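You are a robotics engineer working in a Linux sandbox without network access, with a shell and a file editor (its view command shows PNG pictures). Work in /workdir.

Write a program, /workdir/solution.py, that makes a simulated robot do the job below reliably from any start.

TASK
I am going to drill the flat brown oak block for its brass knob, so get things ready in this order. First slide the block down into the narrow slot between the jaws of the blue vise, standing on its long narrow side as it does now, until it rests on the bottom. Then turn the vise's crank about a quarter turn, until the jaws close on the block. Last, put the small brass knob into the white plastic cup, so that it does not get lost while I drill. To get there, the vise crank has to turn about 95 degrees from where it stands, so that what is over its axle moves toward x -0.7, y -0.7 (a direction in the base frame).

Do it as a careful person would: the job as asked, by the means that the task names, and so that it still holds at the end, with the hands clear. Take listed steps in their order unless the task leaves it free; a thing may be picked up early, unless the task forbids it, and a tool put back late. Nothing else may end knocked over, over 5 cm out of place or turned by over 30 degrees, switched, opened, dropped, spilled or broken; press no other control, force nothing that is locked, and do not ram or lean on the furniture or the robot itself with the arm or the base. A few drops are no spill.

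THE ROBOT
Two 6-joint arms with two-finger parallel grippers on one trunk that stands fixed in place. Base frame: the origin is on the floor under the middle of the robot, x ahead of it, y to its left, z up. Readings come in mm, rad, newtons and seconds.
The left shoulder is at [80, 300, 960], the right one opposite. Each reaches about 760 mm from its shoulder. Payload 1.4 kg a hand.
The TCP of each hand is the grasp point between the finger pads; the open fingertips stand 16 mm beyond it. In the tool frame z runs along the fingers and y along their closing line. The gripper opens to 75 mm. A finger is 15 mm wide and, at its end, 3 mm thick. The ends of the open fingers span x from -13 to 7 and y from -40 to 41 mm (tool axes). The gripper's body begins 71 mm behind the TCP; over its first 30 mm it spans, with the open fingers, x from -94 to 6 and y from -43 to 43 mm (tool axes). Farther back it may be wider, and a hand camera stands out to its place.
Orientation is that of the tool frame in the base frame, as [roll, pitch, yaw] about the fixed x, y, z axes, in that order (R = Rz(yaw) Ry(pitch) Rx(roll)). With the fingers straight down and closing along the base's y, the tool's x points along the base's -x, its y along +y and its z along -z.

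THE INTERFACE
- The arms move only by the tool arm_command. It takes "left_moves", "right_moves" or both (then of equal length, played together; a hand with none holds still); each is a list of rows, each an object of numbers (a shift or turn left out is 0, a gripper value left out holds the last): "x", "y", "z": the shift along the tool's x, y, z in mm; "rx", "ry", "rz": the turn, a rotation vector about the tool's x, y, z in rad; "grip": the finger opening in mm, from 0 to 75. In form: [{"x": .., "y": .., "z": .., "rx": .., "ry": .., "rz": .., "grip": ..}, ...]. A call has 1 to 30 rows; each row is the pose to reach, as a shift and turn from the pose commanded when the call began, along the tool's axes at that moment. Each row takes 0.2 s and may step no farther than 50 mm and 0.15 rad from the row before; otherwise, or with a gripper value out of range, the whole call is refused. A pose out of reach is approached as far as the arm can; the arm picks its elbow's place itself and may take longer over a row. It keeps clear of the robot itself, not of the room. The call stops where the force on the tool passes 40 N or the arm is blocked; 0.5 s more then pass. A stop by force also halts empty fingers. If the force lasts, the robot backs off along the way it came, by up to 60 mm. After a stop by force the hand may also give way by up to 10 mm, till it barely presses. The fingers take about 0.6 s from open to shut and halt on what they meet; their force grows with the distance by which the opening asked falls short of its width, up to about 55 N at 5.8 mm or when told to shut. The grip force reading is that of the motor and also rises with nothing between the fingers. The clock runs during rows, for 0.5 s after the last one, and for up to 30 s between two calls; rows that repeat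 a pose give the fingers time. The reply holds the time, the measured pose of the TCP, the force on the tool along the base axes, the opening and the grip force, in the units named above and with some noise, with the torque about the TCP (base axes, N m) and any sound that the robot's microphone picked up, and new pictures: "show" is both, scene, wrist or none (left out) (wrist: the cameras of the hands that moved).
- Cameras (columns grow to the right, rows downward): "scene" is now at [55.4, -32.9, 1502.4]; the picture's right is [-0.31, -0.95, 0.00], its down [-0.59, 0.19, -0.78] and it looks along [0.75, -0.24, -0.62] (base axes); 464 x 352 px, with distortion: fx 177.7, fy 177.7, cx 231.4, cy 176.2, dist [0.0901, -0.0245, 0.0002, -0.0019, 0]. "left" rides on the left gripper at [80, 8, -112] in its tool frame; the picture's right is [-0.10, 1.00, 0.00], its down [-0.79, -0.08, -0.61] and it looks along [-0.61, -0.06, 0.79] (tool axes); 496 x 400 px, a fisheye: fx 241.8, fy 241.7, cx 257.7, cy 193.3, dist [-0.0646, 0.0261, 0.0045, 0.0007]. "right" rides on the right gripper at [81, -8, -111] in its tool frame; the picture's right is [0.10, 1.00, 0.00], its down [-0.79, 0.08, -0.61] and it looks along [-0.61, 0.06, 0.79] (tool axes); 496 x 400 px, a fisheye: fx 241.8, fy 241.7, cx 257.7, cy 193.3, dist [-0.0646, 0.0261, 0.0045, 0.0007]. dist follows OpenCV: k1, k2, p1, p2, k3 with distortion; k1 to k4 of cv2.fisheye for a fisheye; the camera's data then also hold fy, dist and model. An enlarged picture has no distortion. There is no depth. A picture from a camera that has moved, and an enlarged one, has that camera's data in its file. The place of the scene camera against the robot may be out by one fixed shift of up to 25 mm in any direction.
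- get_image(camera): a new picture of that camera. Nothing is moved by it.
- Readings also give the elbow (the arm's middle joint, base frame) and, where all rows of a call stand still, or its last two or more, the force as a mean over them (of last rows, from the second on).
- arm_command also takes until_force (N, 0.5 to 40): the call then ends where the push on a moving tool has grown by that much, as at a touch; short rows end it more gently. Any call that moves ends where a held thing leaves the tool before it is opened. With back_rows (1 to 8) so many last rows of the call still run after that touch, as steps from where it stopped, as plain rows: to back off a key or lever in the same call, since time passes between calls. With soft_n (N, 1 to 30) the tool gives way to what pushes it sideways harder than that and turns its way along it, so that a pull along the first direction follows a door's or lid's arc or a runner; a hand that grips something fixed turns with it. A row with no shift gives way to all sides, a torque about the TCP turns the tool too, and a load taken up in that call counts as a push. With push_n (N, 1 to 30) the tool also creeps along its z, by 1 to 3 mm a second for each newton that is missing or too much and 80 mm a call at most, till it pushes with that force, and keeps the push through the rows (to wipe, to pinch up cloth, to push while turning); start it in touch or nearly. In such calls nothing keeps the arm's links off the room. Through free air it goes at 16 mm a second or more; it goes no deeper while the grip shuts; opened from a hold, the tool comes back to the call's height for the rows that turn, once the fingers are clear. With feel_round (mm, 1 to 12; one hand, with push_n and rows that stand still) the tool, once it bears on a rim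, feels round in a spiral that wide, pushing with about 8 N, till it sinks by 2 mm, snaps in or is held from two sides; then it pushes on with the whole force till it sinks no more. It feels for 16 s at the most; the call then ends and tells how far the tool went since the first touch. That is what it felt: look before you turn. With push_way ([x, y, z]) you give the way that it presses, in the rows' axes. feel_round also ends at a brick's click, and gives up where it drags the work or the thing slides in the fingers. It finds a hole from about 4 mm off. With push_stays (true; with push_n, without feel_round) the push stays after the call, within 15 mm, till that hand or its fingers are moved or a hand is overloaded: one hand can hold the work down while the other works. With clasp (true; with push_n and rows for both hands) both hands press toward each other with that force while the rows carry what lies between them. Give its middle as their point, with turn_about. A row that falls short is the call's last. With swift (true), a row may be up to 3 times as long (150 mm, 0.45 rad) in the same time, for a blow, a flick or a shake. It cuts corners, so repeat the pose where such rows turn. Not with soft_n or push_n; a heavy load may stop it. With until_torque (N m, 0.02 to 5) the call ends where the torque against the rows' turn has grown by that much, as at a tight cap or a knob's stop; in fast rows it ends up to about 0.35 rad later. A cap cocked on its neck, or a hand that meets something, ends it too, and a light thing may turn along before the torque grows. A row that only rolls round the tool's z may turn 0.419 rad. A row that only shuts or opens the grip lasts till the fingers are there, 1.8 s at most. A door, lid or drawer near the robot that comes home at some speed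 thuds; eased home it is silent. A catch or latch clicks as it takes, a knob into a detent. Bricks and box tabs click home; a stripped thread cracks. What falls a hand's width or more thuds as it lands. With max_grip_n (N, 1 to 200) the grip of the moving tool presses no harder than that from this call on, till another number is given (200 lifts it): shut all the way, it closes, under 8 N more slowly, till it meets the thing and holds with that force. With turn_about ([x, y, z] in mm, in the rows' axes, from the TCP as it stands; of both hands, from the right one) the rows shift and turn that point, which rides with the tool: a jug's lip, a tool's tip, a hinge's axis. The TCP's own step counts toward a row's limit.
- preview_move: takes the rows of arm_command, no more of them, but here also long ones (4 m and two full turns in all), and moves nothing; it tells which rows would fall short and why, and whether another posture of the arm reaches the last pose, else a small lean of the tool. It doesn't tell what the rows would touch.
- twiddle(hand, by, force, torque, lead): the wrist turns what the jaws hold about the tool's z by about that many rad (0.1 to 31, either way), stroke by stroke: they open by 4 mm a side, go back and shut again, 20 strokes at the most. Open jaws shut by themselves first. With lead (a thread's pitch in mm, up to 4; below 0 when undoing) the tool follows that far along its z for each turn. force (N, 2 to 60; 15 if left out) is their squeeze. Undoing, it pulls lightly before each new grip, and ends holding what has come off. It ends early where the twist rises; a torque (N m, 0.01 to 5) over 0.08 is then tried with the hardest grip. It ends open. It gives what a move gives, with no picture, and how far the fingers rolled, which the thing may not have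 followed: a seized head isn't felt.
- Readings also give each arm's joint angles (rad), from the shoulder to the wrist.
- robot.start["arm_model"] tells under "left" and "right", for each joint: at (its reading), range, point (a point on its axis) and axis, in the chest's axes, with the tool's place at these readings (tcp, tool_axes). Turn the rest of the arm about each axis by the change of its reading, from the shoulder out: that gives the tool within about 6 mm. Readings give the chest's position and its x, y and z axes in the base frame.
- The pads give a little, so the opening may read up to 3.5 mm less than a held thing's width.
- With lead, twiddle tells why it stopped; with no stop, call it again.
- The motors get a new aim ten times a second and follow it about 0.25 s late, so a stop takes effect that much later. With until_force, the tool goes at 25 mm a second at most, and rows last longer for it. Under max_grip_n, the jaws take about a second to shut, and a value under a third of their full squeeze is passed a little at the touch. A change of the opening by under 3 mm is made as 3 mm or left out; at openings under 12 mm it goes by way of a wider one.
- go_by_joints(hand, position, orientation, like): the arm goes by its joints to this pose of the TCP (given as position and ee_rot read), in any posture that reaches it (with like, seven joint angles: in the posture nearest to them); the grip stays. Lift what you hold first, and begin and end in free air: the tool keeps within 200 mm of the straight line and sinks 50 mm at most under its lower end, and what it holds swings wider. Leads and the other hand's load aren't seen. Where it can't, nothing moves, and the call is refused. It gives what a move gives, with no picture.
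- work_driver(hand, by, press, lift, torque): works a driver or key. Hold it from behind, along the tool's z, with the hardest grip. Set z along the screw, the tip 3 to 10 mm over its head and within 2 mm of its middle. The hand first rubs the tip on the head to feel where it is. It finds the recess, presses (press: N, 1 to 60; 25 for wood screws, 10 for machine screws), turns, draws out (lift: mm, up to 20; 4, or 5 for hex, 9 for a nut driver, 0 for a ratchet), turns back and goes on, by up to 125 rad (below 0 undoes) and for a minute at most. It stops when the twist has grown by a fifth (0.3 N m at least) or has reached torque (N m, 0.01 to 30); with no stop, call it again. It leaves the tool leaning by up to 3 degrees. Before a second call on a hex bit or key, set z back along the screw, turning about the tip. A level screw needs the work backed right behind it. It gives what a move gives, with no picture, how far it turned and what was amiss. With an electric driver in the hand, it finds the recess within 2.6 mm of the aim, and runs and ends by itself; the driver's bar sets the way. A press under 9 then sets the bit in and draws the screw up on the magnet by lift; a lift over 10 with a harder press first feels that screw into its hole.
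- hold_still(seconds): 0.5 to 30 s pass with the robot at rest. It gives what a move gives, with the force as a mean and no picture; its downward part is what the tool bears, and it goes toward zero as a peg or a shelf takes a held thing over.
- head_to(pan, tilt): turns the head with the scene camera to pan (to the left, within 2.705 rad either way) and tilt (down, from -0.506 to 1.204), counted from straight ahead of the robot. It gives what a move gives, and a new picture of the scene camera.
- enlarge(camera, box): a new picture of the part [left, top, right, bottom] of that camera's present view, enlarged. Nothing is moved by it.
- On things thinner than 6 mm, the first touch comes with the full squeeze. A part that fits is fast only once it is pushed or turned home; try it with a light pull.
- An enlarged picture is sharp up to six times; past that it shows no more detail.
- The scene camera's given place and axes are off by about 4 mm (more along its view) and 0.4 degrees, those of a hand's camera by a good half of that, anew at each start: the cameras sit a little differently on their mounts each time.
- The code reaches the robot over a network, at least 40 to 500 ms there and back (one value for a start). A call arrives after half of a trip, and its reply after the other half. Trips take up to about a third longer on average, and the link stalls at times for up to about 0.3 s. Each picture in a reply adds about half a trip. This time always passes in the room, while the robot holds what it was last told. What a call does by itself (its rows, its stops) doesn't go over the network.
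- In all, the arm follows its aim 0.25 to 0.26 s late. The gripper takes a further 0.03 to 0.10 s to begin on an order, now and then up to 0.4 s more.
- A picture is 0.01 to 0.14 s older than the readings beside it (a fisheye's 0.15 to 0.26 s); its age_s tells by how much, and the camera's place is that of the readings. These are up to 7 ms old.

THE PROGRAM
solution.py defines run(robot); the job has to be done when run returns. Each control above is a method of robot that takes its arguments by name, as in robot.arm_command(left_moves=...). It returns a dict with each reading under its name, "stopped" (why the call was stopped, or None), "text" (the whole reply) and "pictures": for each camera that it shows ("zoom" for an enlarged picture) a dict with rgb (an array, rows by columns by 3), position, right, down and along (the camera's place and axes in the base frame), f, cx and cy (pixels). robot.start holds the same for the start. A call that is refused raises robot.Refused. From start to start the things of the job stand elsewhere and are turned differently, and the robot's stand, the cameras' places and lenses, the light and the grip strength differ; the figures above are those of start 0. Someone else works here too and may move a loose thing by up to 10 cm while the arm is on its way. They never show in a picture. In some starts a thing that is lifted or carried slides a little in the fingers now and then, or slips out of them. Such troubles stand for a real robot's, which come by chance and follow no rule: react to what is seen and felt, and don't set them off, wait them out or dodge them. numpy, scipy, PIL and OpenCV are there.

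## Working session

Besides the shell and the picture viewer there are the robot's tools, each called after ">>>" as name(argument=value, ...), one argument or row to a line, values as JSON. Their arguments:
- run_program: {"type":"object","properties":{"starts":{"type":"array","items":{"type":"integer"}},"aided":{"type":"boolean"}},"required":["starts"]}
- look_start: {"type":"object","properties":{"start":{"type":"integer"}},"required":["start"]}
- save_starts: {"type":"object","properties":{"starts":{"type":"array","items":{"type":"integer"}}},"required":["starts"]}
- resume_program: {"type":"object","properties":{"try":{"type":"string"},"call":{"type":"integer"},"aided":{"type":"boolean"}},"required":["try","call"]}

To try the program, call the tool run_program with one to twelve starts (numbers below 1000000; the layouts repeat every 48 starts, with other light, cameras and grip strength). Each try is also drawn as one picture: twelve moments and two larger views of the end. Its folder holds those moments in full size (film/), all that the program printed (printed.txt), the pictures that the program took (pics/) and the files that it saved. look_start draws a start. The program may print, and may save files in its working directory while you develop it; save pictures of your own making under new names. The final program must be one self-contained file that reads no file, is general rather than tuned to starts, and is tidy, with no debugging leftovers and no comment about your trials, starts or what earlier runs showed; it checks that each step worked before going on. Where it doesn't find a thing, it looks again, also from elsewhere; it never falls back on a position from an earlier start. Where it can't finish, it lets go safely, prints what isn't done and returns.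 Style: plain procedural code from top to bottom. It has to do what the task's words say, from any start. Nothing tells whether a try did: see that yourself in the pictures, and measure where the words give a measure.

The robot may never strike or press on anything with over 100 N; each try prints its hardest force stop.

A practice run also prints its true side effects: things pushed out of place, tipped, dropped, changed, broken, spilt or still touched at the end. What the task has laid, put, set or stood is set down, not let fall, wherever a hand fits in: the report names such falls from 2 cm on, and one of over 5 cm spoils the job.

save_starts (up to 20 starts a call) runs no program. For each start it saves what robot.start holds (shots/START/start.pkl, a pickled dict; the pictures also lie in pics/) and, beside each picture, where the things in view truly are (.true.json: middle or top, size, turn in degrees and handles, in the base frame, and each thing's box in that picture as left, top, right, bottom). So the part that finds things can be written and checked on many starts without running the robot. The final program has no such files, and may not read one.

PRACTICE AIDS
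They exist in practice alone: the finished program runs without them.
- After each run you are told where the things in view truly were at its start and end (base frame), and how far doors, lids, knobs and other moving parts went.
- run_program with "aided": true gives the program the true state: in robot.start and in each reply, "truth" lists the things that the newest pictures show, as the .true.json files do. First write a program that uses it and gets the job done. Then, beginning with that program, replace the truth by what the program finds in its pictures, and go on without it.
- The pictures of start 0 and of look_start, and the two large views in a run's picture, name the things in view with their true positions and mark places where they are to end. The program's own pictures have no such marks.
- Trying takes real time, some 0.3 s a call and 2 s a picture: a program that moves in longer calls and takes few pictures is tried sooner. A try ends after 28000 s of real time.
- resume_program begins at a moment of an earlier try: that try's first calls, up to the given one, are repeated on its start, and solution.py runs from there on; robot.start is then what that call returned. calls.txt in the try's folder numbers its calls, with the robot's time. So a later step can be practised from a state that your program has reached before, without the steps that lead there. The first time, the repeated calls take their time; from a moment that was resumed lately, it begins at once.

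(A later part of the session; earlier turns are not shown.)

View /workdir/m.png

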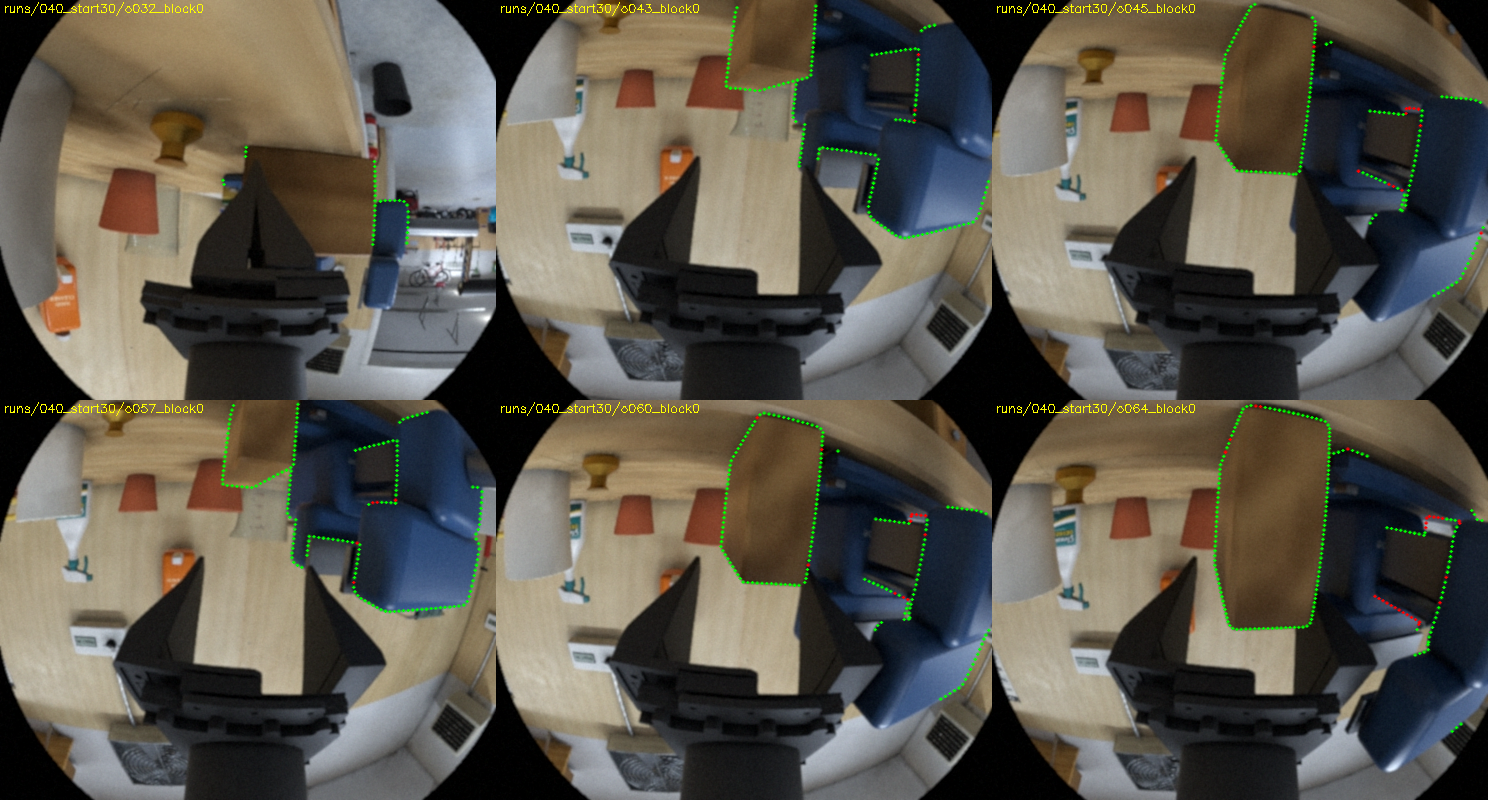

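```bash
cd /workdir; ls; wc -l src/*.py; cat src/e_arm.py
```

```text
__pycache__
build.sh
dev.py
dev2.py
e1.py
e10.py
e11.py
e12.py
e13.py
e14.py
e2.py
e20.py
e21.py
e22.py
e23.py
e24.py
e3.py
e4.py
e5.py
e6.py
e7.py
e8.py
e9.py
hooks.py
kin.py
lay.py
lg.sh
lib.py
m.png
mont.py
pics
r2.py
runs
shots
solution.py
src
src_v1
start0
sub.py
sumrun.sh
t1.py
t2.py
t3.py
t4.py
t5.py
t6.py
t7.py
t8.py
t9.py
tab.py
vfit.pkl
vfit.py
vfit2.pkl
vfit2.py
vfit3.pkl
vfit3.py
vfit4.pkl
vfit4.py
vfit5.pkl
vfit5.py
vis.py
vm.py
   73 src/a_geom.py
   59 src/b_shapes.py
  207 src/c_vision.py
  147 src/d_scene.py
  367 src/e_arm.py
  264 src/f_block.py
  114 src/g_crank.py
  103 src/h_knob.py
   74 src/z_run.py
 1408 total

# ---------------------------------------------------------------- the arms

SIDE = {"left": 1, "right": -1}
JOINT_LOW = np.array([-2.57, -1.52, 0.25, -1.52, 0.1, -2.04])
JOINT_HIGH = np.array([3.0, 2.04, 3.04, 1.52, 3.04, 2.04])
COMMAND_LOW, COMMAND_HIGH = JOINT_LOW + (0.02, 0.02, 0.11, 0.02, 0.02, 0.02), JOINT_HIGH - 0.02
JOINT_FRICTION = np.array([4, 10, 11, 8, 6, 5]) / 1000
JOINT_STIFFNESS = np.array([80, 80, 80, 10, 10, 10])
WRIST = np.array([-44, 0, -166.3])
UPPER_ARM, FOREARM = 264, 252.3

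# For each arm: error is how far the hand truly lies from its reading (a shift, and a turn about the wrist);
# lag is how far each joint rests from its command apart from friction; way is the side friction holds it on.
# command is the pose last commanded; adrift is set where the robot has cut a command short.
arms = {hand: dict(error=np.zeros(6), lag=np.zeros(6), way=np.zeros(6), held=None, adrift=False) for hand in SIDE}


def chain(hand, q):
    """The places of elbow, end of the forearm and wrist, and the tool's pose, at these joint angles."""
    side = SIDE[hand]
    plane = shift(60, 300 * side, 960) @ turn(-side * q[0] * Z)
    slopes = np.array([np.pi / 2 - q[1], 1.811 - q[1] - q[2], np.pi / 2 - q[1] - q[2] - q[3]])
    links = np.c_[np.cos(slopes), np.zeros(3), np.sin(slopes)] * [[UPPER_ARM], [FOREARM], [74]]
    places = 20 * X + np.cumsum(links, axis=0)
    wrist = turn(-(slopes[2] + np.pi / 2) * Y) @ turn(side * (q[4] - np.pi / 2) * X) @ turn(side * q[5] * Z)
    return apply(plane, places), plane @ shift(places[2]) @ wrist @ turn(np.pi * Y) @ shift(-WRIST)


def read_joints(hand, pose):
    """The joint angles at which the tool reads this pose, and how much reach is left there in mm."""
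    side = SIDE[hand]
    wrist = apply(pose, WRIST) - (60, 300 * side, 960)
    local = turn(-heading(wrist) * Z) @ pose
    slope, swing = np.arctan2(local[2, 2], local[0, 2]), np.arcsin(np.clip(local[1, 2], -1, 1))
    roll = heading((turn(-swing * X) @ turn((slope + np.pi / 2) * Y) @ local @ turn(np.pi * Y))[:3, 0])
    out, up = np.hypot(*wrist[:2]) - 20 - 74 * np.cos(slope), wrist[2] - 74 * np.sin(slope)
    bend = np.arccos(np.clip((out ** 2 + up ** 2 - UPPER_ARM ** 2 - FOREARM ** 2) / (2 * UPPER_ARM * FOREARM), -1, 1))
    lean = np.pi / 2 - np.arctan2(up, out) - np.arctan2(FOREARM * np.sin(bend), UPPER_ARM + FOREARM * np.cos(bend))
    elbow = bend + 1.811 - np.pi / 2
    q = np.array([-side * heading(wrist), lean, elbow, wrap(np.pi / 2 - lean - elbow - slope),
                  np.pi / 2 + side * swing, side * roll])
    room = np.delete(np.minimum(q - JOINT_LOW, JOINT_HIGH - q), 2).min()
    return q, min(UPPER_ARM + FOREARM - np.hypot(out, up), 150 * room)


def from_shoulder(pose):
    """The heading from the right shoulder to a pose."""
    return heading(pose[:3, 3] - (60, -300, 0))


def with_error(pose, error):
    return shift(error[:3]) @ turned(pose, error[3:], WRIST)


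def joints_for(hand, pose):
    """Like read_joints, for the pose that the tool is truly to have."""
    return read_joints(hand, with_error(pose, -arms[hand]["error"]))


def tool_at(hand, q):
    return with_error(chain(hand, q)[1], arms[hand]["error"])


def tool_pose(hand):
    return tool_at(hand, arms[hand]["q"])


def note(reply):
    for hand, arm in arms.items():
        arm["read"] = shift(reply[hand + "_position"]) @ turn(Rotation.from_euler("xyz", reply[hand + "_ee_rot"]).as_rotvec())
        arm["q"] = np.delete(reply[hand + "_joint angles"], 2)
        arm["opening"] = reply[hand + "_gripper_width"]
        arm["force"] = np.array(reply[hand + "_contact_force"])
    return reply


def forget_held(hand):
    name, seat = arms[hand]["held"]
    arms[hand]["held"], world[name] = None, tool_pose(hand) @ seat
    return name


def row_of(step):
    return dict(zip(("x", "y", "z", "rx", "ry", "rz"), np.r_[step[:3, 3], turn_of(step)].tolist()))


def force_lag(hand, q, point, force):
    """How far the joints have to be commanded ahead for a point of the tool to exert a force."""
    here = apply(chain(hand, q)[1], point)
    levers = np.array([apply(chain(hand, q + 1e-4 * axis)[1], point) - here for axis in np.eye(6)]) / 1e-4
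    return levers @ force / 1000 / JOINT_STIFFNESS


def send(robot, hand, commands, **options):
    """Command joint angles one after another. Raises Trouble if the robot stops on the way."""
    arm = arms[hand]
    poses = [arm["command"]]
    for q in commands:
        start, end = poses[-1], chain(hand, q)[1]
        rows = int(max(norm((end - start)[:3, 3]) / 45, norm(turn_of(inv(start) @ end)) / 0.14)) + 1
        poses += [between(start, end, (row + 1) / rows) for row in range(rows)]
    for first in range(1, len(poses), 30):
        batch = poses[first:first + 30]
        rows = [row_of(inv(arm["command"]) @ pose) for pose in batch]
        reply = note(robot.arm_command(**{hand + "_moves": rows}, **options))
        stopped = reply["stopped"]
        arm["command"] = arm["read"] if stopped else batch[-1]
        arm["adrift"] = not stopped and (arm["adrift"] or "out of reach" in reply["text"])
        if stopped:
            arm["lag"], arm["way"] = np.zeros(6), np.zeros(6)
        if arm["held"] and (arm["opening"] < 8 or "left the tool" in (stopped or "")):
            raise Trouble(f"the {forget_held(hand)} has slipped out of the fingers")
        if stopped:
            raise Trouble(stopped)


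def follow(robot, hand, path, free=True, **options):
    """Move through joint angles, commanding ahead for load and friction. In free air the lag is learnt anew."""
    arm = arms[hand]
    commands = []
    for step, q in zip(np.diff([arm["q"]] + list(path), axis=0), path):
        arm["way"] = np.clip(arm["way"] + step / 0.003, -1, 1)
        commands.append(np.clip(q + arm["lag"] + JOINT_FRICTION * arm["way"], COMMAND_LOW, COMMAND_HIGH))
    send(robot, hand, commands, **options)
    if free:
        arm["lag"] = np.clip(commands[-1] - arm["q"] - JOINT_FRICTION * arm["way"], -0.1, 0.1)


def move(robot, hand, goal, step=25, within=3.0, tries=2, free=True, **options):
    """Take the tool straight to a pose, and correct until it reads within so many mm of it."""
    for _ in range(tries):
        start = tool_pose(hand)
        rows = int(max(norm((goal - start)[:3, 3]), 250 * norm(turn_of(inv(start) @ goal))) / step) + 1
        path = [joints_for(hand, between(start, goal, (row + 1) / rows)) for row in range(rows)]
        if path[-1][1] < -6:
            raise Trouble("a pose is out of the arm's reach")
        follow(robot, hand, [q for q, _ in path], free, **options)
        miss = inv(goal) @ tool_pose(hand)
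        if max(norm(miss[:3, 3]), 80 * norm(turn_of(miss))) < within:
            break


def set_grip(robot, hand, opening, **options):
    arm = arms[hand]
    if note(robot.arm_command(**{hand + "_moves": [{"grip": float(opening)}]}, **options))["stopped"]:
        arm["command"] = arm["read"]
    return arm["opening"]


def open_fingers(robot, hand, opening):
    for _ in range(4):
        if set_grip(robot, hand, opening) > opening - 4:
            return
    raise Trouble("the fingers do not open")


# ---------------------------------------------------------------- keeping clear

def hand_balls(hand, opening):
    """Balls (x, y, z, radius) that enclose fingers, gripper and camera."""
    finger = [(-3, 1, 10, 7), (-5, 3, -4, 11), (-7, 6, -24, 13), (-26, 6, -24, 13),
              (-8, 9, -48, 15), (-42, 9, -44, 15), (-76, 9, -54, 16)]
    balls = [(x, side * (opening / 2 + y), z, r) for x, y, z, r in finger for side in (-1, 1)]
    balls += [(x, y, -82, 19) for x in (-11, -44, -77) for y in (-42, 0, 42)]
    balls += [(-44, 0, -130, 42), (-44, 0, -170, 45), (-95, 0, -125, 24), (20, 0, -125, 12), (50, 0, -125, 12)]
    return np.array(balls + [(82, 8 * SIDE[hand], -117, 16)], float)


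def obstacles(apart=(), bench=True):
    """Boxes (inverse pose, low corner, high corner) round the furniture and the things that are known."""
    top = BENCH_IN_VISE
    fixed = [((-61, -55, 7), (61, 55, JAW_TOP)), ((-69, -34, -58), (134, 34, 29)),
             ((0, -72, top), (156, 72, top + 18)), ((-173, -11, -39), (-60, 11, -17))]
    if bench:
        fixed += [((BENCH_EDGE, -1200, top - 42), (700, 120, top)), ((-15, -1200, -900), (700, 120, top)),
                  ((270, -1200, top), (700, 120, top + 230)), ((-130, 135, -900), (700, 700, top + 15))]
    boxes = [(inv(world["vise"]), low, high) for low, high in fixed]
    loose = {"crank": [((-224, -11, 64), (-158, 11, 86)), ((-170, -6, 0), (-157, 6, 70))],
             "block": [(-BLOCK_HALF, BLOCK_HALF)], "knob": [((-15, -15, -14), (15, 15, 14))],
             "cup": [((-42, -24, -50), (42, 24, 50)), ((-24, -42, -50), (24, 42, 50)), ((-34, -34, -50), (34, 34, 50))]}
    boxes += [(inv(world[name]), low, high) for name in loose if name in world and name not in apart
              for low, high in loose[name]]
    return [np.array(part, float) for part in zip(*boxes)]


def gap(points, boxes):
    """Each point's distance from the nearest box."""
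    poses, low, high = boxes
    local = points @ poses[:, :3, :3].transpose(0, 2, 1) + poses[:, None, :3, 3]
    return norm(np.maximum(np.maximum(low[:, None] - local, local - high[:, None]), 0), axis=2).min(axis=0)


def clearance(hand, q, boxes, opening=75, fingers=True):
    """How far hand and forearm stay from the boxes at these joint angles."""
    places, pose = chain(hand, q)
    balls = hand_balls(hand, opening)[0 if fingers else 14:]
    links = np.vstack([np.linspace(places[0], places[1], 4), places[1:].mean(axis=0)]) + arms[hand]["error"][:3]
    points = np.vstack([apply(with_error(pose, arms[hand]["error"]), balls[:, :3]), links])
    return (gap(points, boxes) - np.r_[balls[:, 3], np.full(len(links), 45)]).min()


def leeway(hand, poses, boxes, **hand_state):
    """The least of clearance and spare reach over some poses."""
    least = np.inf
    for pose in poses:
        q, spare = joints_for(hand, pose)
        least = min(least, spare if spare < 0 else min(spare, clearance(hand, q, boxes, **hand_state)))
    return least


def go_by_joints(robot, hand, q):
    """Command joint angles outright, which also makes the commanded pose known again."""
    arm, pose = arms[hand], chain(hand, np.clip(q, COMMAND_LOW, COMMAND_HIGH))[1]
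    angles = Rotation.from_matrix(pose[:3, :3]).as_euler("xyz")
    reply = note(robot.go_by_joints(hand=hand, position=pose[:3, 3].tolist(), orientation=angles.tolist(),
                                    like=np.insert(q, 2, 0).tolist()))
    arm.update(command=arm["read"] if reply["stopped"] else pose, lag=np.zeros(6), way=np.zeros(6), adrift=False)


def travel(robot, hand, goal):
    """Go to joint angles by a way that is raised as far as it takes to pass well clear of everything."""
    if arms[hand]["adrift"]:
        go_by_joints(robot, hand, arms[hand]["q"])
    start, boxes = arms[hand]["q"], obstacles()
    ways = []
    for rise in (0, 0.08, 0.16, 0.26, 0.38):
        lift = np.array([0, -rise, 0, rise, 0, 0])
        stops = [start, start + lift, goal + lift, goal] if rise else [start, goal]
        path = np.vstack([np.linspace(a, b, int(np.abs((b - a) * (1.5, 1.3, 1, 0.7, 0.7, 0.6)).max() / 0.075) + 2)[1:]
                          for a, b in zip(stops, stops[1:])])
        room = np.array([clearance(hand, q, boxes) for q in path])
        ways.append((np.maximum(45 - room, 0).max() + 0.1 * np.maximum(45 - room, 0).sum() + 10 * rise, path))
    follow(robot, hand, min(ways, key=lambda way: way[0])[1])
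    if arms[hand]["adrift"]:
        go_by_joints(robot, hand, goal)


def park_pose(hand):
    return shift(230, 520 * SIDE[hand], 1050) @ tool(0.9 * SIDE[hand], 0.3)


def is_parked(hand):
    return norm((arms[hand]["read"] - park_pose(hand))[:3, 3]) < 60


def park(robot, hand):
    if not is_parked(hand):
        travel(robot, hand, read_joints(hand, park_pose(hand))[0])


def withdraw(robot, hand, rise, back):
    """Take the hand up, then back along its fingers, and park it."""
    start = tool_pose(hand)
    raised = shift(rise * Z) @ start @ shift(0, 0, -0.3 * rise)
    poses = [between(start, raised, share) for share in (0.25, 0.5, 0.75, 1)]
    poses += [raised @ shift(0, 0, -share * back) for share in (0.15, 0.35, 0.65, 1)]
    follow(robot, hand, [joints_for(hand, pose)[0] for pose in poses])
    park(robot, hand)


def raise_and_park_both(robot):
    if is_parked("left") and is_parked("right"):
        return
    rises = {hand + "_moves": [row_of(shift(arm["read"][2, :3] * rise)) for rise in (40, 80, 120, 150)]
             for hand, arm in arms.items()}
    robot.arm_command(**rises)
    for hand in arms:
        go_by_joints(robot, hand, read_joints(hand, park_pose(hand))[0])


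# ---------------------------------------------------------------- looking with a hand's camera

BENCH_TOP = [box(COVER, (BENCH_EDGE, -1000, BENCH_IN_VISE - 40), (600, 110, BENCH_IN_VISE - 1))]


def sight(robot, hand, name, first=False, overhead=False):
    """Fit a thing and the vise in the hand's picture, and with overhead in the head camera's too.

    This corrects the hand's error and the thing's pose, or how it sits in the hand if it is held.
    Returns whether the thing was seen about where it was expected; if not, nothing is changed.
    """
    arm = arms[hand]
    carried, seat = arm["held"] or (None, None)
    views = [view_of(robot.get_image(camera=hand)["pictures"][hand])]
    mount, read = inv(arm["read"]) @ views[0]["pose"], chain(hand, arm["q"])[1]
    if overhead:
        views.append(close_up(robot, [tool_pose(hand)[:3, 3], world["vise"][:3, 3] + 30 * Z], 75))
    others = [key for key in ("block", "knob", "cup") if key != name and (key in world or key == carried)]
    shapes = [SHAPES[name], VISE, hand_shape(arm["opening"]), BENCH_TOP] + [covering(SHAPES[key]) for key in others]

    def layout(x):
        pose = with_error(read, arm["error"] + x[:6])
        if name == carried:
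            thing = pose @ twist(x[6:]) @ seat
        elif name == "crank":
            thing = shift(x[6:9]) @ world[name] @ turn(x[9] * X)
        else:
            thing = shift(x[6:9]) @ turned(world[name], x[9] * Z * has_heading(name, world[name]))
        rest = [pose @ seat if key == carried else world[key] for key in others]
        return [pose @ mount] + [view["pose"] for view in views[1:]], [thing, world["vise"], pose, world["vise"]] + rest

    spread = [14, 14, 14, 0.05, 0.05, 0.05] if first else [4, 4, 4, 0.015, 0.015, 0.015]
    if name == carried:
        spread += [6, 1.5, 6, 0.025, 0.2, 0.025] if first else [4, 1.5, 4, 0.025, 0.08, 0.025]
    else:
        spread += [0.7, 0.7, 0.7, 0.08 if first else 0.03] if name == "crank" else [3, 3, 1.5, 0.03]
    x, support = fit(views, shapes, layout, spread, blurs=(8, 4) if first else (5,))
    cameras, poses = layout(x)
    vise_shows = np.sum(outline(views[0], shapes, inv(cameras[0]) @ np.array(poses))["body"] == 1) > 30
    thing, vise = max(support[0, 0], support[:, 0].mean()), support[0, 1]
    if (thing < 0.6 or vise < 0.4) if vise_shows else thing < 0.7:
        return False
    arm["error"] = arm["error"] + x[:6]
    if name == carried:
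        arm["held"] = name, inv(poses[2]) @ poses[0]
    else:
        world[name] = poses[0]
    return True


def must_see(robot, hand, name, first=False, overhead=False):
    if not (sight(robot, hand, name, first, overhead) or sight(robot, hand, name, True, overhead)):
        raise Trouble(f"the {name} is not where it was")


def close_in(robot, hand, name, poses, opening):
    """Bring the open hand through three poses that are given from a thing, and look at the thing from each."""
    far, near, last = poses
    set_grip(robot, hand, opening)
    travel(robot, hand, joints_for(hand, world[name] @ far)[0])
    must_see(robot, hand, name, first=True)
    move(robot, hand, world[name] @ near)
    must_see(robot, hand, name)
    for _ in range(3):
        move(robot, hand, world[name] @ last, step=12, within=1.5, tries=3)
        must_see(robot, hand, name)
        miss = norm((inv(world[name] @ last) @ tool_pose(hand))[:3, 3])
        if miss < 2.2:
            break
    if miss > 8:
        raise Trouble(f"the hand does not get to the {name}")


def eye_over_bench(robot, swing):
    """Hold the right hand high over the bench. Returns its camera's view, placed by the vise if that shows."""
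    toward = from_shoulder(world["vise"] @ shift(120, -280)) + swing
    pose = shift(60, -300, bench_height() + 200) @ turn(toward * Z) @ shift(380) @ tool(-swing, 0.45)
    travel(robot, "right", joints_for("right", pose)[0])
    view = view_of(robot.get_image(camera="right")["pictures"]["right"])

    def correction(x):
        return with_error(arms["right"]["read"], x) @ inv(arms["right"]["read"])

    x, support = fit([view], [VISE], lambda x: ([correction(x) @ view["pose"]], [world["vise"]]), [14] * 3 + [0.05] * 3)
    x = x if support[0, 0] > 0.4 else arms["right"]["error"]
    return dict(view, pose=correction(x) @ view["pose"], correction=correction(x), hand="right")


def find_on_bench(robot, name):
    """Look for a loose thing with the head, again more closely, and then with the hand from two sides."""
    if search_bench(robot, name) or search_bench(robot, name, parts=3):
        return
    found = any(search_bench(robot, name, eye_over_bench(robot, swing), parts=3) for swing in (-0.3, 0.3))
    park(robot, "right")
    if not found:
        raise Trouble(f"the {name} is not to be seen")
```

```bash
cd /workdir; cat src/f_block.py
```

```text
# ---------------------------------------------------------------- holding things in the right hand

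WEIGHTS = {"block": 1.5, "knob": 0.8}


def held_pose():
    return tool_pose("right") @ arms["right"]["held"][1]


def bear(share):
    """Allow for the hand taking up (1) or being relieved of (-1) the weight of what it holds."""
    arm = arms["right"]
    name, seat = arm["held"]
    arm["lag"] = arm["lag"] + force_lag("right", arm["q"], seat[:3, 3], share * WEIGHTS[name] * Z)


def grasp(robot, name, narrowest, widest):
    arm = arms["right"]
    if not narrowest < set_grip(robot, "right", 0, max_grip_n=200) < widest:
        raise Trouble(f"the fingers did not close on the {name}")
    pose, thing = tool_pose("right"), world.pop(name)
    if name == "block":
        thing = turned(thing, wrap(heading(pose[:3, 1]) - heading(thing[:3, 1])) * Z)
    seat = inv(pose) @ thing
    seat[1, 3] = 0
    arm["held"], arm["taken at"] = (name, seat), pose @ seat
    bear(1)


def carry(robot, goal, **options):
    move(robot, "right", goal @ inv(arms["right"]["held"][1]), **options)


def set_down(robot, place):
    """Lower the held thing onto its place until that bears it."""
    carry(robot, shift(5 * Z) @ place, step=8, within=2)
    bear(-1)
    carry(robot, shift(-3 * Z) @ place, step=3, tries=1, free=False)


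def let_go(robot, opening=55):
    open_fingers(robot, "right", opening)
    forget_held("right")


# ---------------------------------------------------------------- the block

END_GRIP = shift(-44, 0, 31.5)
# Places across the slot and slants in it, from flush with the fixed jaw to the one that takes the least reach.
SEATS = [(7, 0), (3, 0), (0, 0), (-4, 0), (-2.5, rad(2)), (-1.2, rad(4)), (0, rad(6))]
FLOOR_HALF = 19


def ends_of(block):
    """The standing block's two level frames, x along its length."""
    return [shift(block[:3, 3]) @ turn((heading(block[:3, 0]) + half) * Z) for half in (0, np.pi)]


def in_slot(short, height, across=0.0, askew=0.0):
    """The block's pose so far short of the slot's middle, so high over its floor and so far toward the fixed jaw."""
    return world["vise"] @ shift(across, -short, BLOCK_HALF[2] + height) @ turn((np.pi / 2 - askew) * Z)


def slot_grip():
    """The tool's pose on the block with which the arm reaches the slot: level, on the top strip of the near end."""
    grips = [END_GRIP @ tool(0, rad(pitch)) for pitch in (88, 92, 96)]
    return max(grips, key=lambda grip: min(read_joints("right", in_slot(8, 0) @ grip)[1], 15))


def approach_of(grip):
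    """Poses relative to the block on the way to a grip: two to look from, and the grip."""
    if grip[2, 2] > -0.2:
        return [shift(-85, 0, 35) @ grip, shift(-45, 0, 3) @ grip, grip]
    return [shift(0, 0, 55) @ grip @ shift(0, 0, -45), shift(0, 0, 20) @ grip @ shift(0, 0, -30), grip]


def opening_for(grip):
    return min(75, 58 + 40 * abs(heading(grip[:3, 2])))


def grip_leeway(block, grip):
    poses = [block @ pose for pose in approach_of(grip)] + [shift(25 * Z) @ block @ grip]
    return leeway("right", poses, obstacles(["block"]), opening=opening_for(grip))


def block_room(poses):
    """How far the standing block stays from the vise and the other things at these poses."""
    corners = [(x, y, -20) for x in (-50, -25, 0, 25, 50) for y in (-15, 15)]
    return gap(np.vstack([apply(pose, corners) for pose in poses]), obstacles(["block"], bench=False)).min()


def straddle(askew, pitch, back, depth):
    """A grip so deep over the block's top and so far back from its middle, and how far the open fingers stay from it."""
    sunk = (depth + 7 * np.sin(pitch)) / np.cos(pitch)
    grip = shift(-back, 0, BLOCK_HALF[2] - depth) @ turn(askew * Z)
    grip = grip @ shift(np.clip(np.sin(pitch) * (sunk - 24) / 2, 0, 15)) @ tool(0, pitch)
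    pads = [(x, side * opening_for(grip) / 2, z) for side in (-1, 1) for x in (-13, 7) for z in range(16, -57, -8)]
    return grip, gap(apply(grip, pads), (np.eye(4)[None], -BLOCK_HALF[None], BLOCK_HALF[None])).min()


def slanting_grip():
    """The rating of the best slanting grip on the block's top, the block's frame for it, and the grip."""
    grips = [(-np.inf, None, None)]
    for askew, pitch, back, depth in itertools.product(rad((0, 10, -10, 20, -20, 28, -28, 35, -35)),
                                                       rad((20, 30, 40, 48, 55, 62, 70)), (0, 12, 25, 38), (15, 8, 3)):
        grip, room = straddle(askew, pitch, back, depth)
        cost = 20 * abs(askew) + back / depth + 0.25 * (15 - depth) + 2 * max(8 - room, 0)
        grips += [(min(grip_leeway(end, grip), 20) - cost, end, grip) for end in ends_of(world["block"])
                  if room > 4 and 20 - cost > best_of(grips)[0] and joints_for("right", end @ grip)[1] > 5]
    return best_of(grips)


def turning_place(end, grip):
    """Where to set the block down from a slanting grip so that the level grip fits."""
    vise, level, boxes = world["vise"], slot_grip(), obstacles(["block"])
    square = turned(grip, -heading(grip[:3, 2]) * Z)
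    here = inv(vise) @ end
    places = []
    for along, yaw in itertools.product(np.arange(-380, -140, 20), rad((-10, 5, 20, 35, 45))):
        place = vise @ shift(30, along, here[2, 3]) @ turn(yaw * Z)
        way = [shift(20 * Z) @ between(end, place, share) for share in (0.25, 0.5, 0.75)] + [place]
        room = min(grip_leeway(place, level), grip_leeway(place, square) + 5, block_room(way),
                   leeway("right", [pose @ square for pose in way], boxes) + 10)
        places.append((min(room, 25) - 0.03 * abs(along - here[1, 3]) - 4 * norm(turn_of(inv(end) @ place)), place))
    return best_of(places)[1]


def take_block(robot, end, grip):
    world["block"] = end
    close_in(robot, "right", "block", approach_of(grip), opening_for(grip))
    grasp(robot, "block", 26, 33)


def turn_block(robot, end, grip):
    """Lift the block a little and stand it so that one end faces the arm."""
    place = turning_place(end, grip)
    take_block(robot, end, grip)
    carry(robot, shift(20 * Z) @ ends_of(held_pose())[0], step=10, tries=1)
    carry(robot, shift(20 * Z) @ place, step=18, tries=1)
    must_see(robot, "right", "block", overhead=True)
    set_down(robot, place)
    let_go(robot)
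    withdraw(robot, "right", 50, 30)


def pushing_plan():
    """The block's frame, and the closed hand's poses from it, that swing the block's +x end away from the arm."""
    plans = []
    for end, pitch, swing in itertools.product(ends_of(world["block"]), rad((45, 52, 60)), rad((30, 20))):
        radial = wrap(from_shoulder(end) - heading(end[:3, 0]))
        side = np.sign(radial)
        swung = [turned(np.eye(4), side * angle * Z, (-50, 0, 0)) for angle in np.linspace(0, swing, 4)]
        hand = shift(0, 0, -10) @ tool(radial, pitch) @ shift(5, 0, -16)
        start = shift(38, -side * 32) @ hand
        approach = [shift(0, 0, 50) @ start @ shift(0, 0, -45), shift(0, 0, 15) @ start @ shift(0, 0, -20), start]
        stroke = [shift(apply(pose, (38, -side * 15, 0))) @ hand for pose in swung]
        room = min(leeway("right", [end @ pose for pose in approach + stroke], obstacles(["block"]), opening=0),
                   3 * block_room([end @ pose for pose in swung]) - 15)
        plans.append((min(room, 15) - 10 * (abs(radial) - swing), end, approach, stroke))
    return best_of(plans)


def push_block_round(robot):
    """Swing a block that stands broadside to the arm, with a low push of the fingertips near one end."""
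    rating, world["block"], approach, stroke = pushing_plan()
    if rating < -15:
        raise Trouble("the block can't be reached where it stands")
    close_in(robot, "right", "block", approach, 0)
    path = [world["block"] @ pose for pose in approach[-1:] + stroke]
    follow(robot, "right", [joints_for("right", between(a, b, share))[0] for a, b in zip(path, path[1:])
                            for share in (0.25, 0.5, 0.75, 1)], free=False)
    move(robot, "right", path[1], step=10, tries=1)
    withdraw(robot, "right", 70, 20)


def spare_reach(block):
    return joints_for("right", block @ inv(arms["right"]["held"][1]))[1]


def nearest_in_reach(least, height, *seat):
    """The block's pose at this height that is as little short of the slot's middle as the arm allows."""
    poses = [in_slot(short, height, *seat) for short in range(least, 80, 2)]
    return next((pose for pose in poses if spare_reach(pose) > 4), poses[-1])


def align_in_slot(robot, least, height, within):
    for _ in range(4):
        goal = nearest_in_reach(least, height)
        carry(robot, goal, step=10, within=within / 2)
        must_see(robot, "right", "block", overhead=True)
        corners = apply(inv(goal) @ held_pose(), [(x, 0, -BLOCK_HALF[2]) for x in (-50, 50)])
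        if np.abs(corners[:, 1]).max() < within:
            return
    if np.abs(corners[:, 1]).max() > 2 * within:
        raise Trouble("the block can't be lined up with the slot")


def seat_in_slot(robot):
    """Bring the block's middle over the slot's short floor, and lower it until it rests there."""
    for _ in range(4):
        seat = next((seat for seat in SEATS if spare_reach(in_slot(4, 5, *seat)) > 4), SEATS[-1])
        carry(robot, nearest_in_reach(0, 6, *seat), step=5, tries=1, free=False)
        must_see(robot, "right", "block", overhead=True)
        if abs((inv(in_slot(0, 0)) @ held_pose())[0, 3]) < FLOOR_HALF - 9:
            break
    bear(-1)
    for depth in (3, 6, 9):
        carry(robot, nearest_in_reach(0, -depth, *seat), step=3, tries=1, free=False)
        must_see(robot, "right", "block", overhead=True)
        along, _, height = (inv(in_slot(0, 0)) @ held_pose())[:3, 3]
        if height < 2.5 and abs(along) < FLOOR_HALF - 3:
            return
    if height > 8 or abs(along) > FLOOR_HALF - 3:
        raise Trouble("the block does not come to rest on the slot's floor")


def slide_into_slot(robot):
    start = ends_of(held_pose())[0]
    over = in_slot(110, JAW_TOP + 14)
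    carry(robot, shift(0, 0, 40) @ start, step=12, tries=1)
    carry(robot, shift(0, 0, over[2, 3] - start[2, 3]) @ start, step=20, tries=1)
    carry(robot, over, step=20)
    must_see(robot, "right", "block", first=True, overhead=True)
    align_in_slot(robot, 35, JAW_TOP + 10, 2.5)
    align_in_slot(robot, 20, 40, 3)
    align_in_slot(robot, 0, 14, 3)
    seat_in_slot(robot)
    let_go(robot)
    withdraw(robot, "right", 20, 70)


def block_is_in_slot(robot):
    """Whether the head camera sees the block standing on the bottom of the slot."""
    view = close_up(robot, world["vise"][:3, 3] + 30 * Z, 110)
    support, pose = best_of(fit_level(view, "block", in_slot(short, 0, across), (4, 4, 2, 0.05))
                            for short in (0, 12) for across in (-2, 4))
    along, across, height = (inv(in_slot(0, 0)) @ pose)[:3, 3]
    if support < 0.7 or abs(along) > FLOOR_HALF + 3 or abs(across) > 10 or abs(height) > 6:
        return False
    world["block"] = pose
    return True


def block_into_vise(robot):
    """One go at the block: stand it in the slot, or else make it easier to take. Returns whether it is in."""
    if block_is_in_slot(robot):
        return True
    find_on_bench(robot, "block")
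    if abs(world["block"][2, 2]) < 0.9:
        raise Trouble("the block has fallen over")
    grip = slot_grip()
    end = max(ends_of(world["block"]), key=lambda end: grip_leeway(end, grip))
    if grip_leeway(end, grip) > 12:
        take_block(robot, end, grip)
        slide_into_slot(robot)
        return block_is_in_slot(robot)
    rating, end, grip = slanting_grip()
    if rating > -3 or rating > pushing_plan()[0]:
        turn_block(robot, end, grip)
    else:
        push_block_round(robot)
    return False
```

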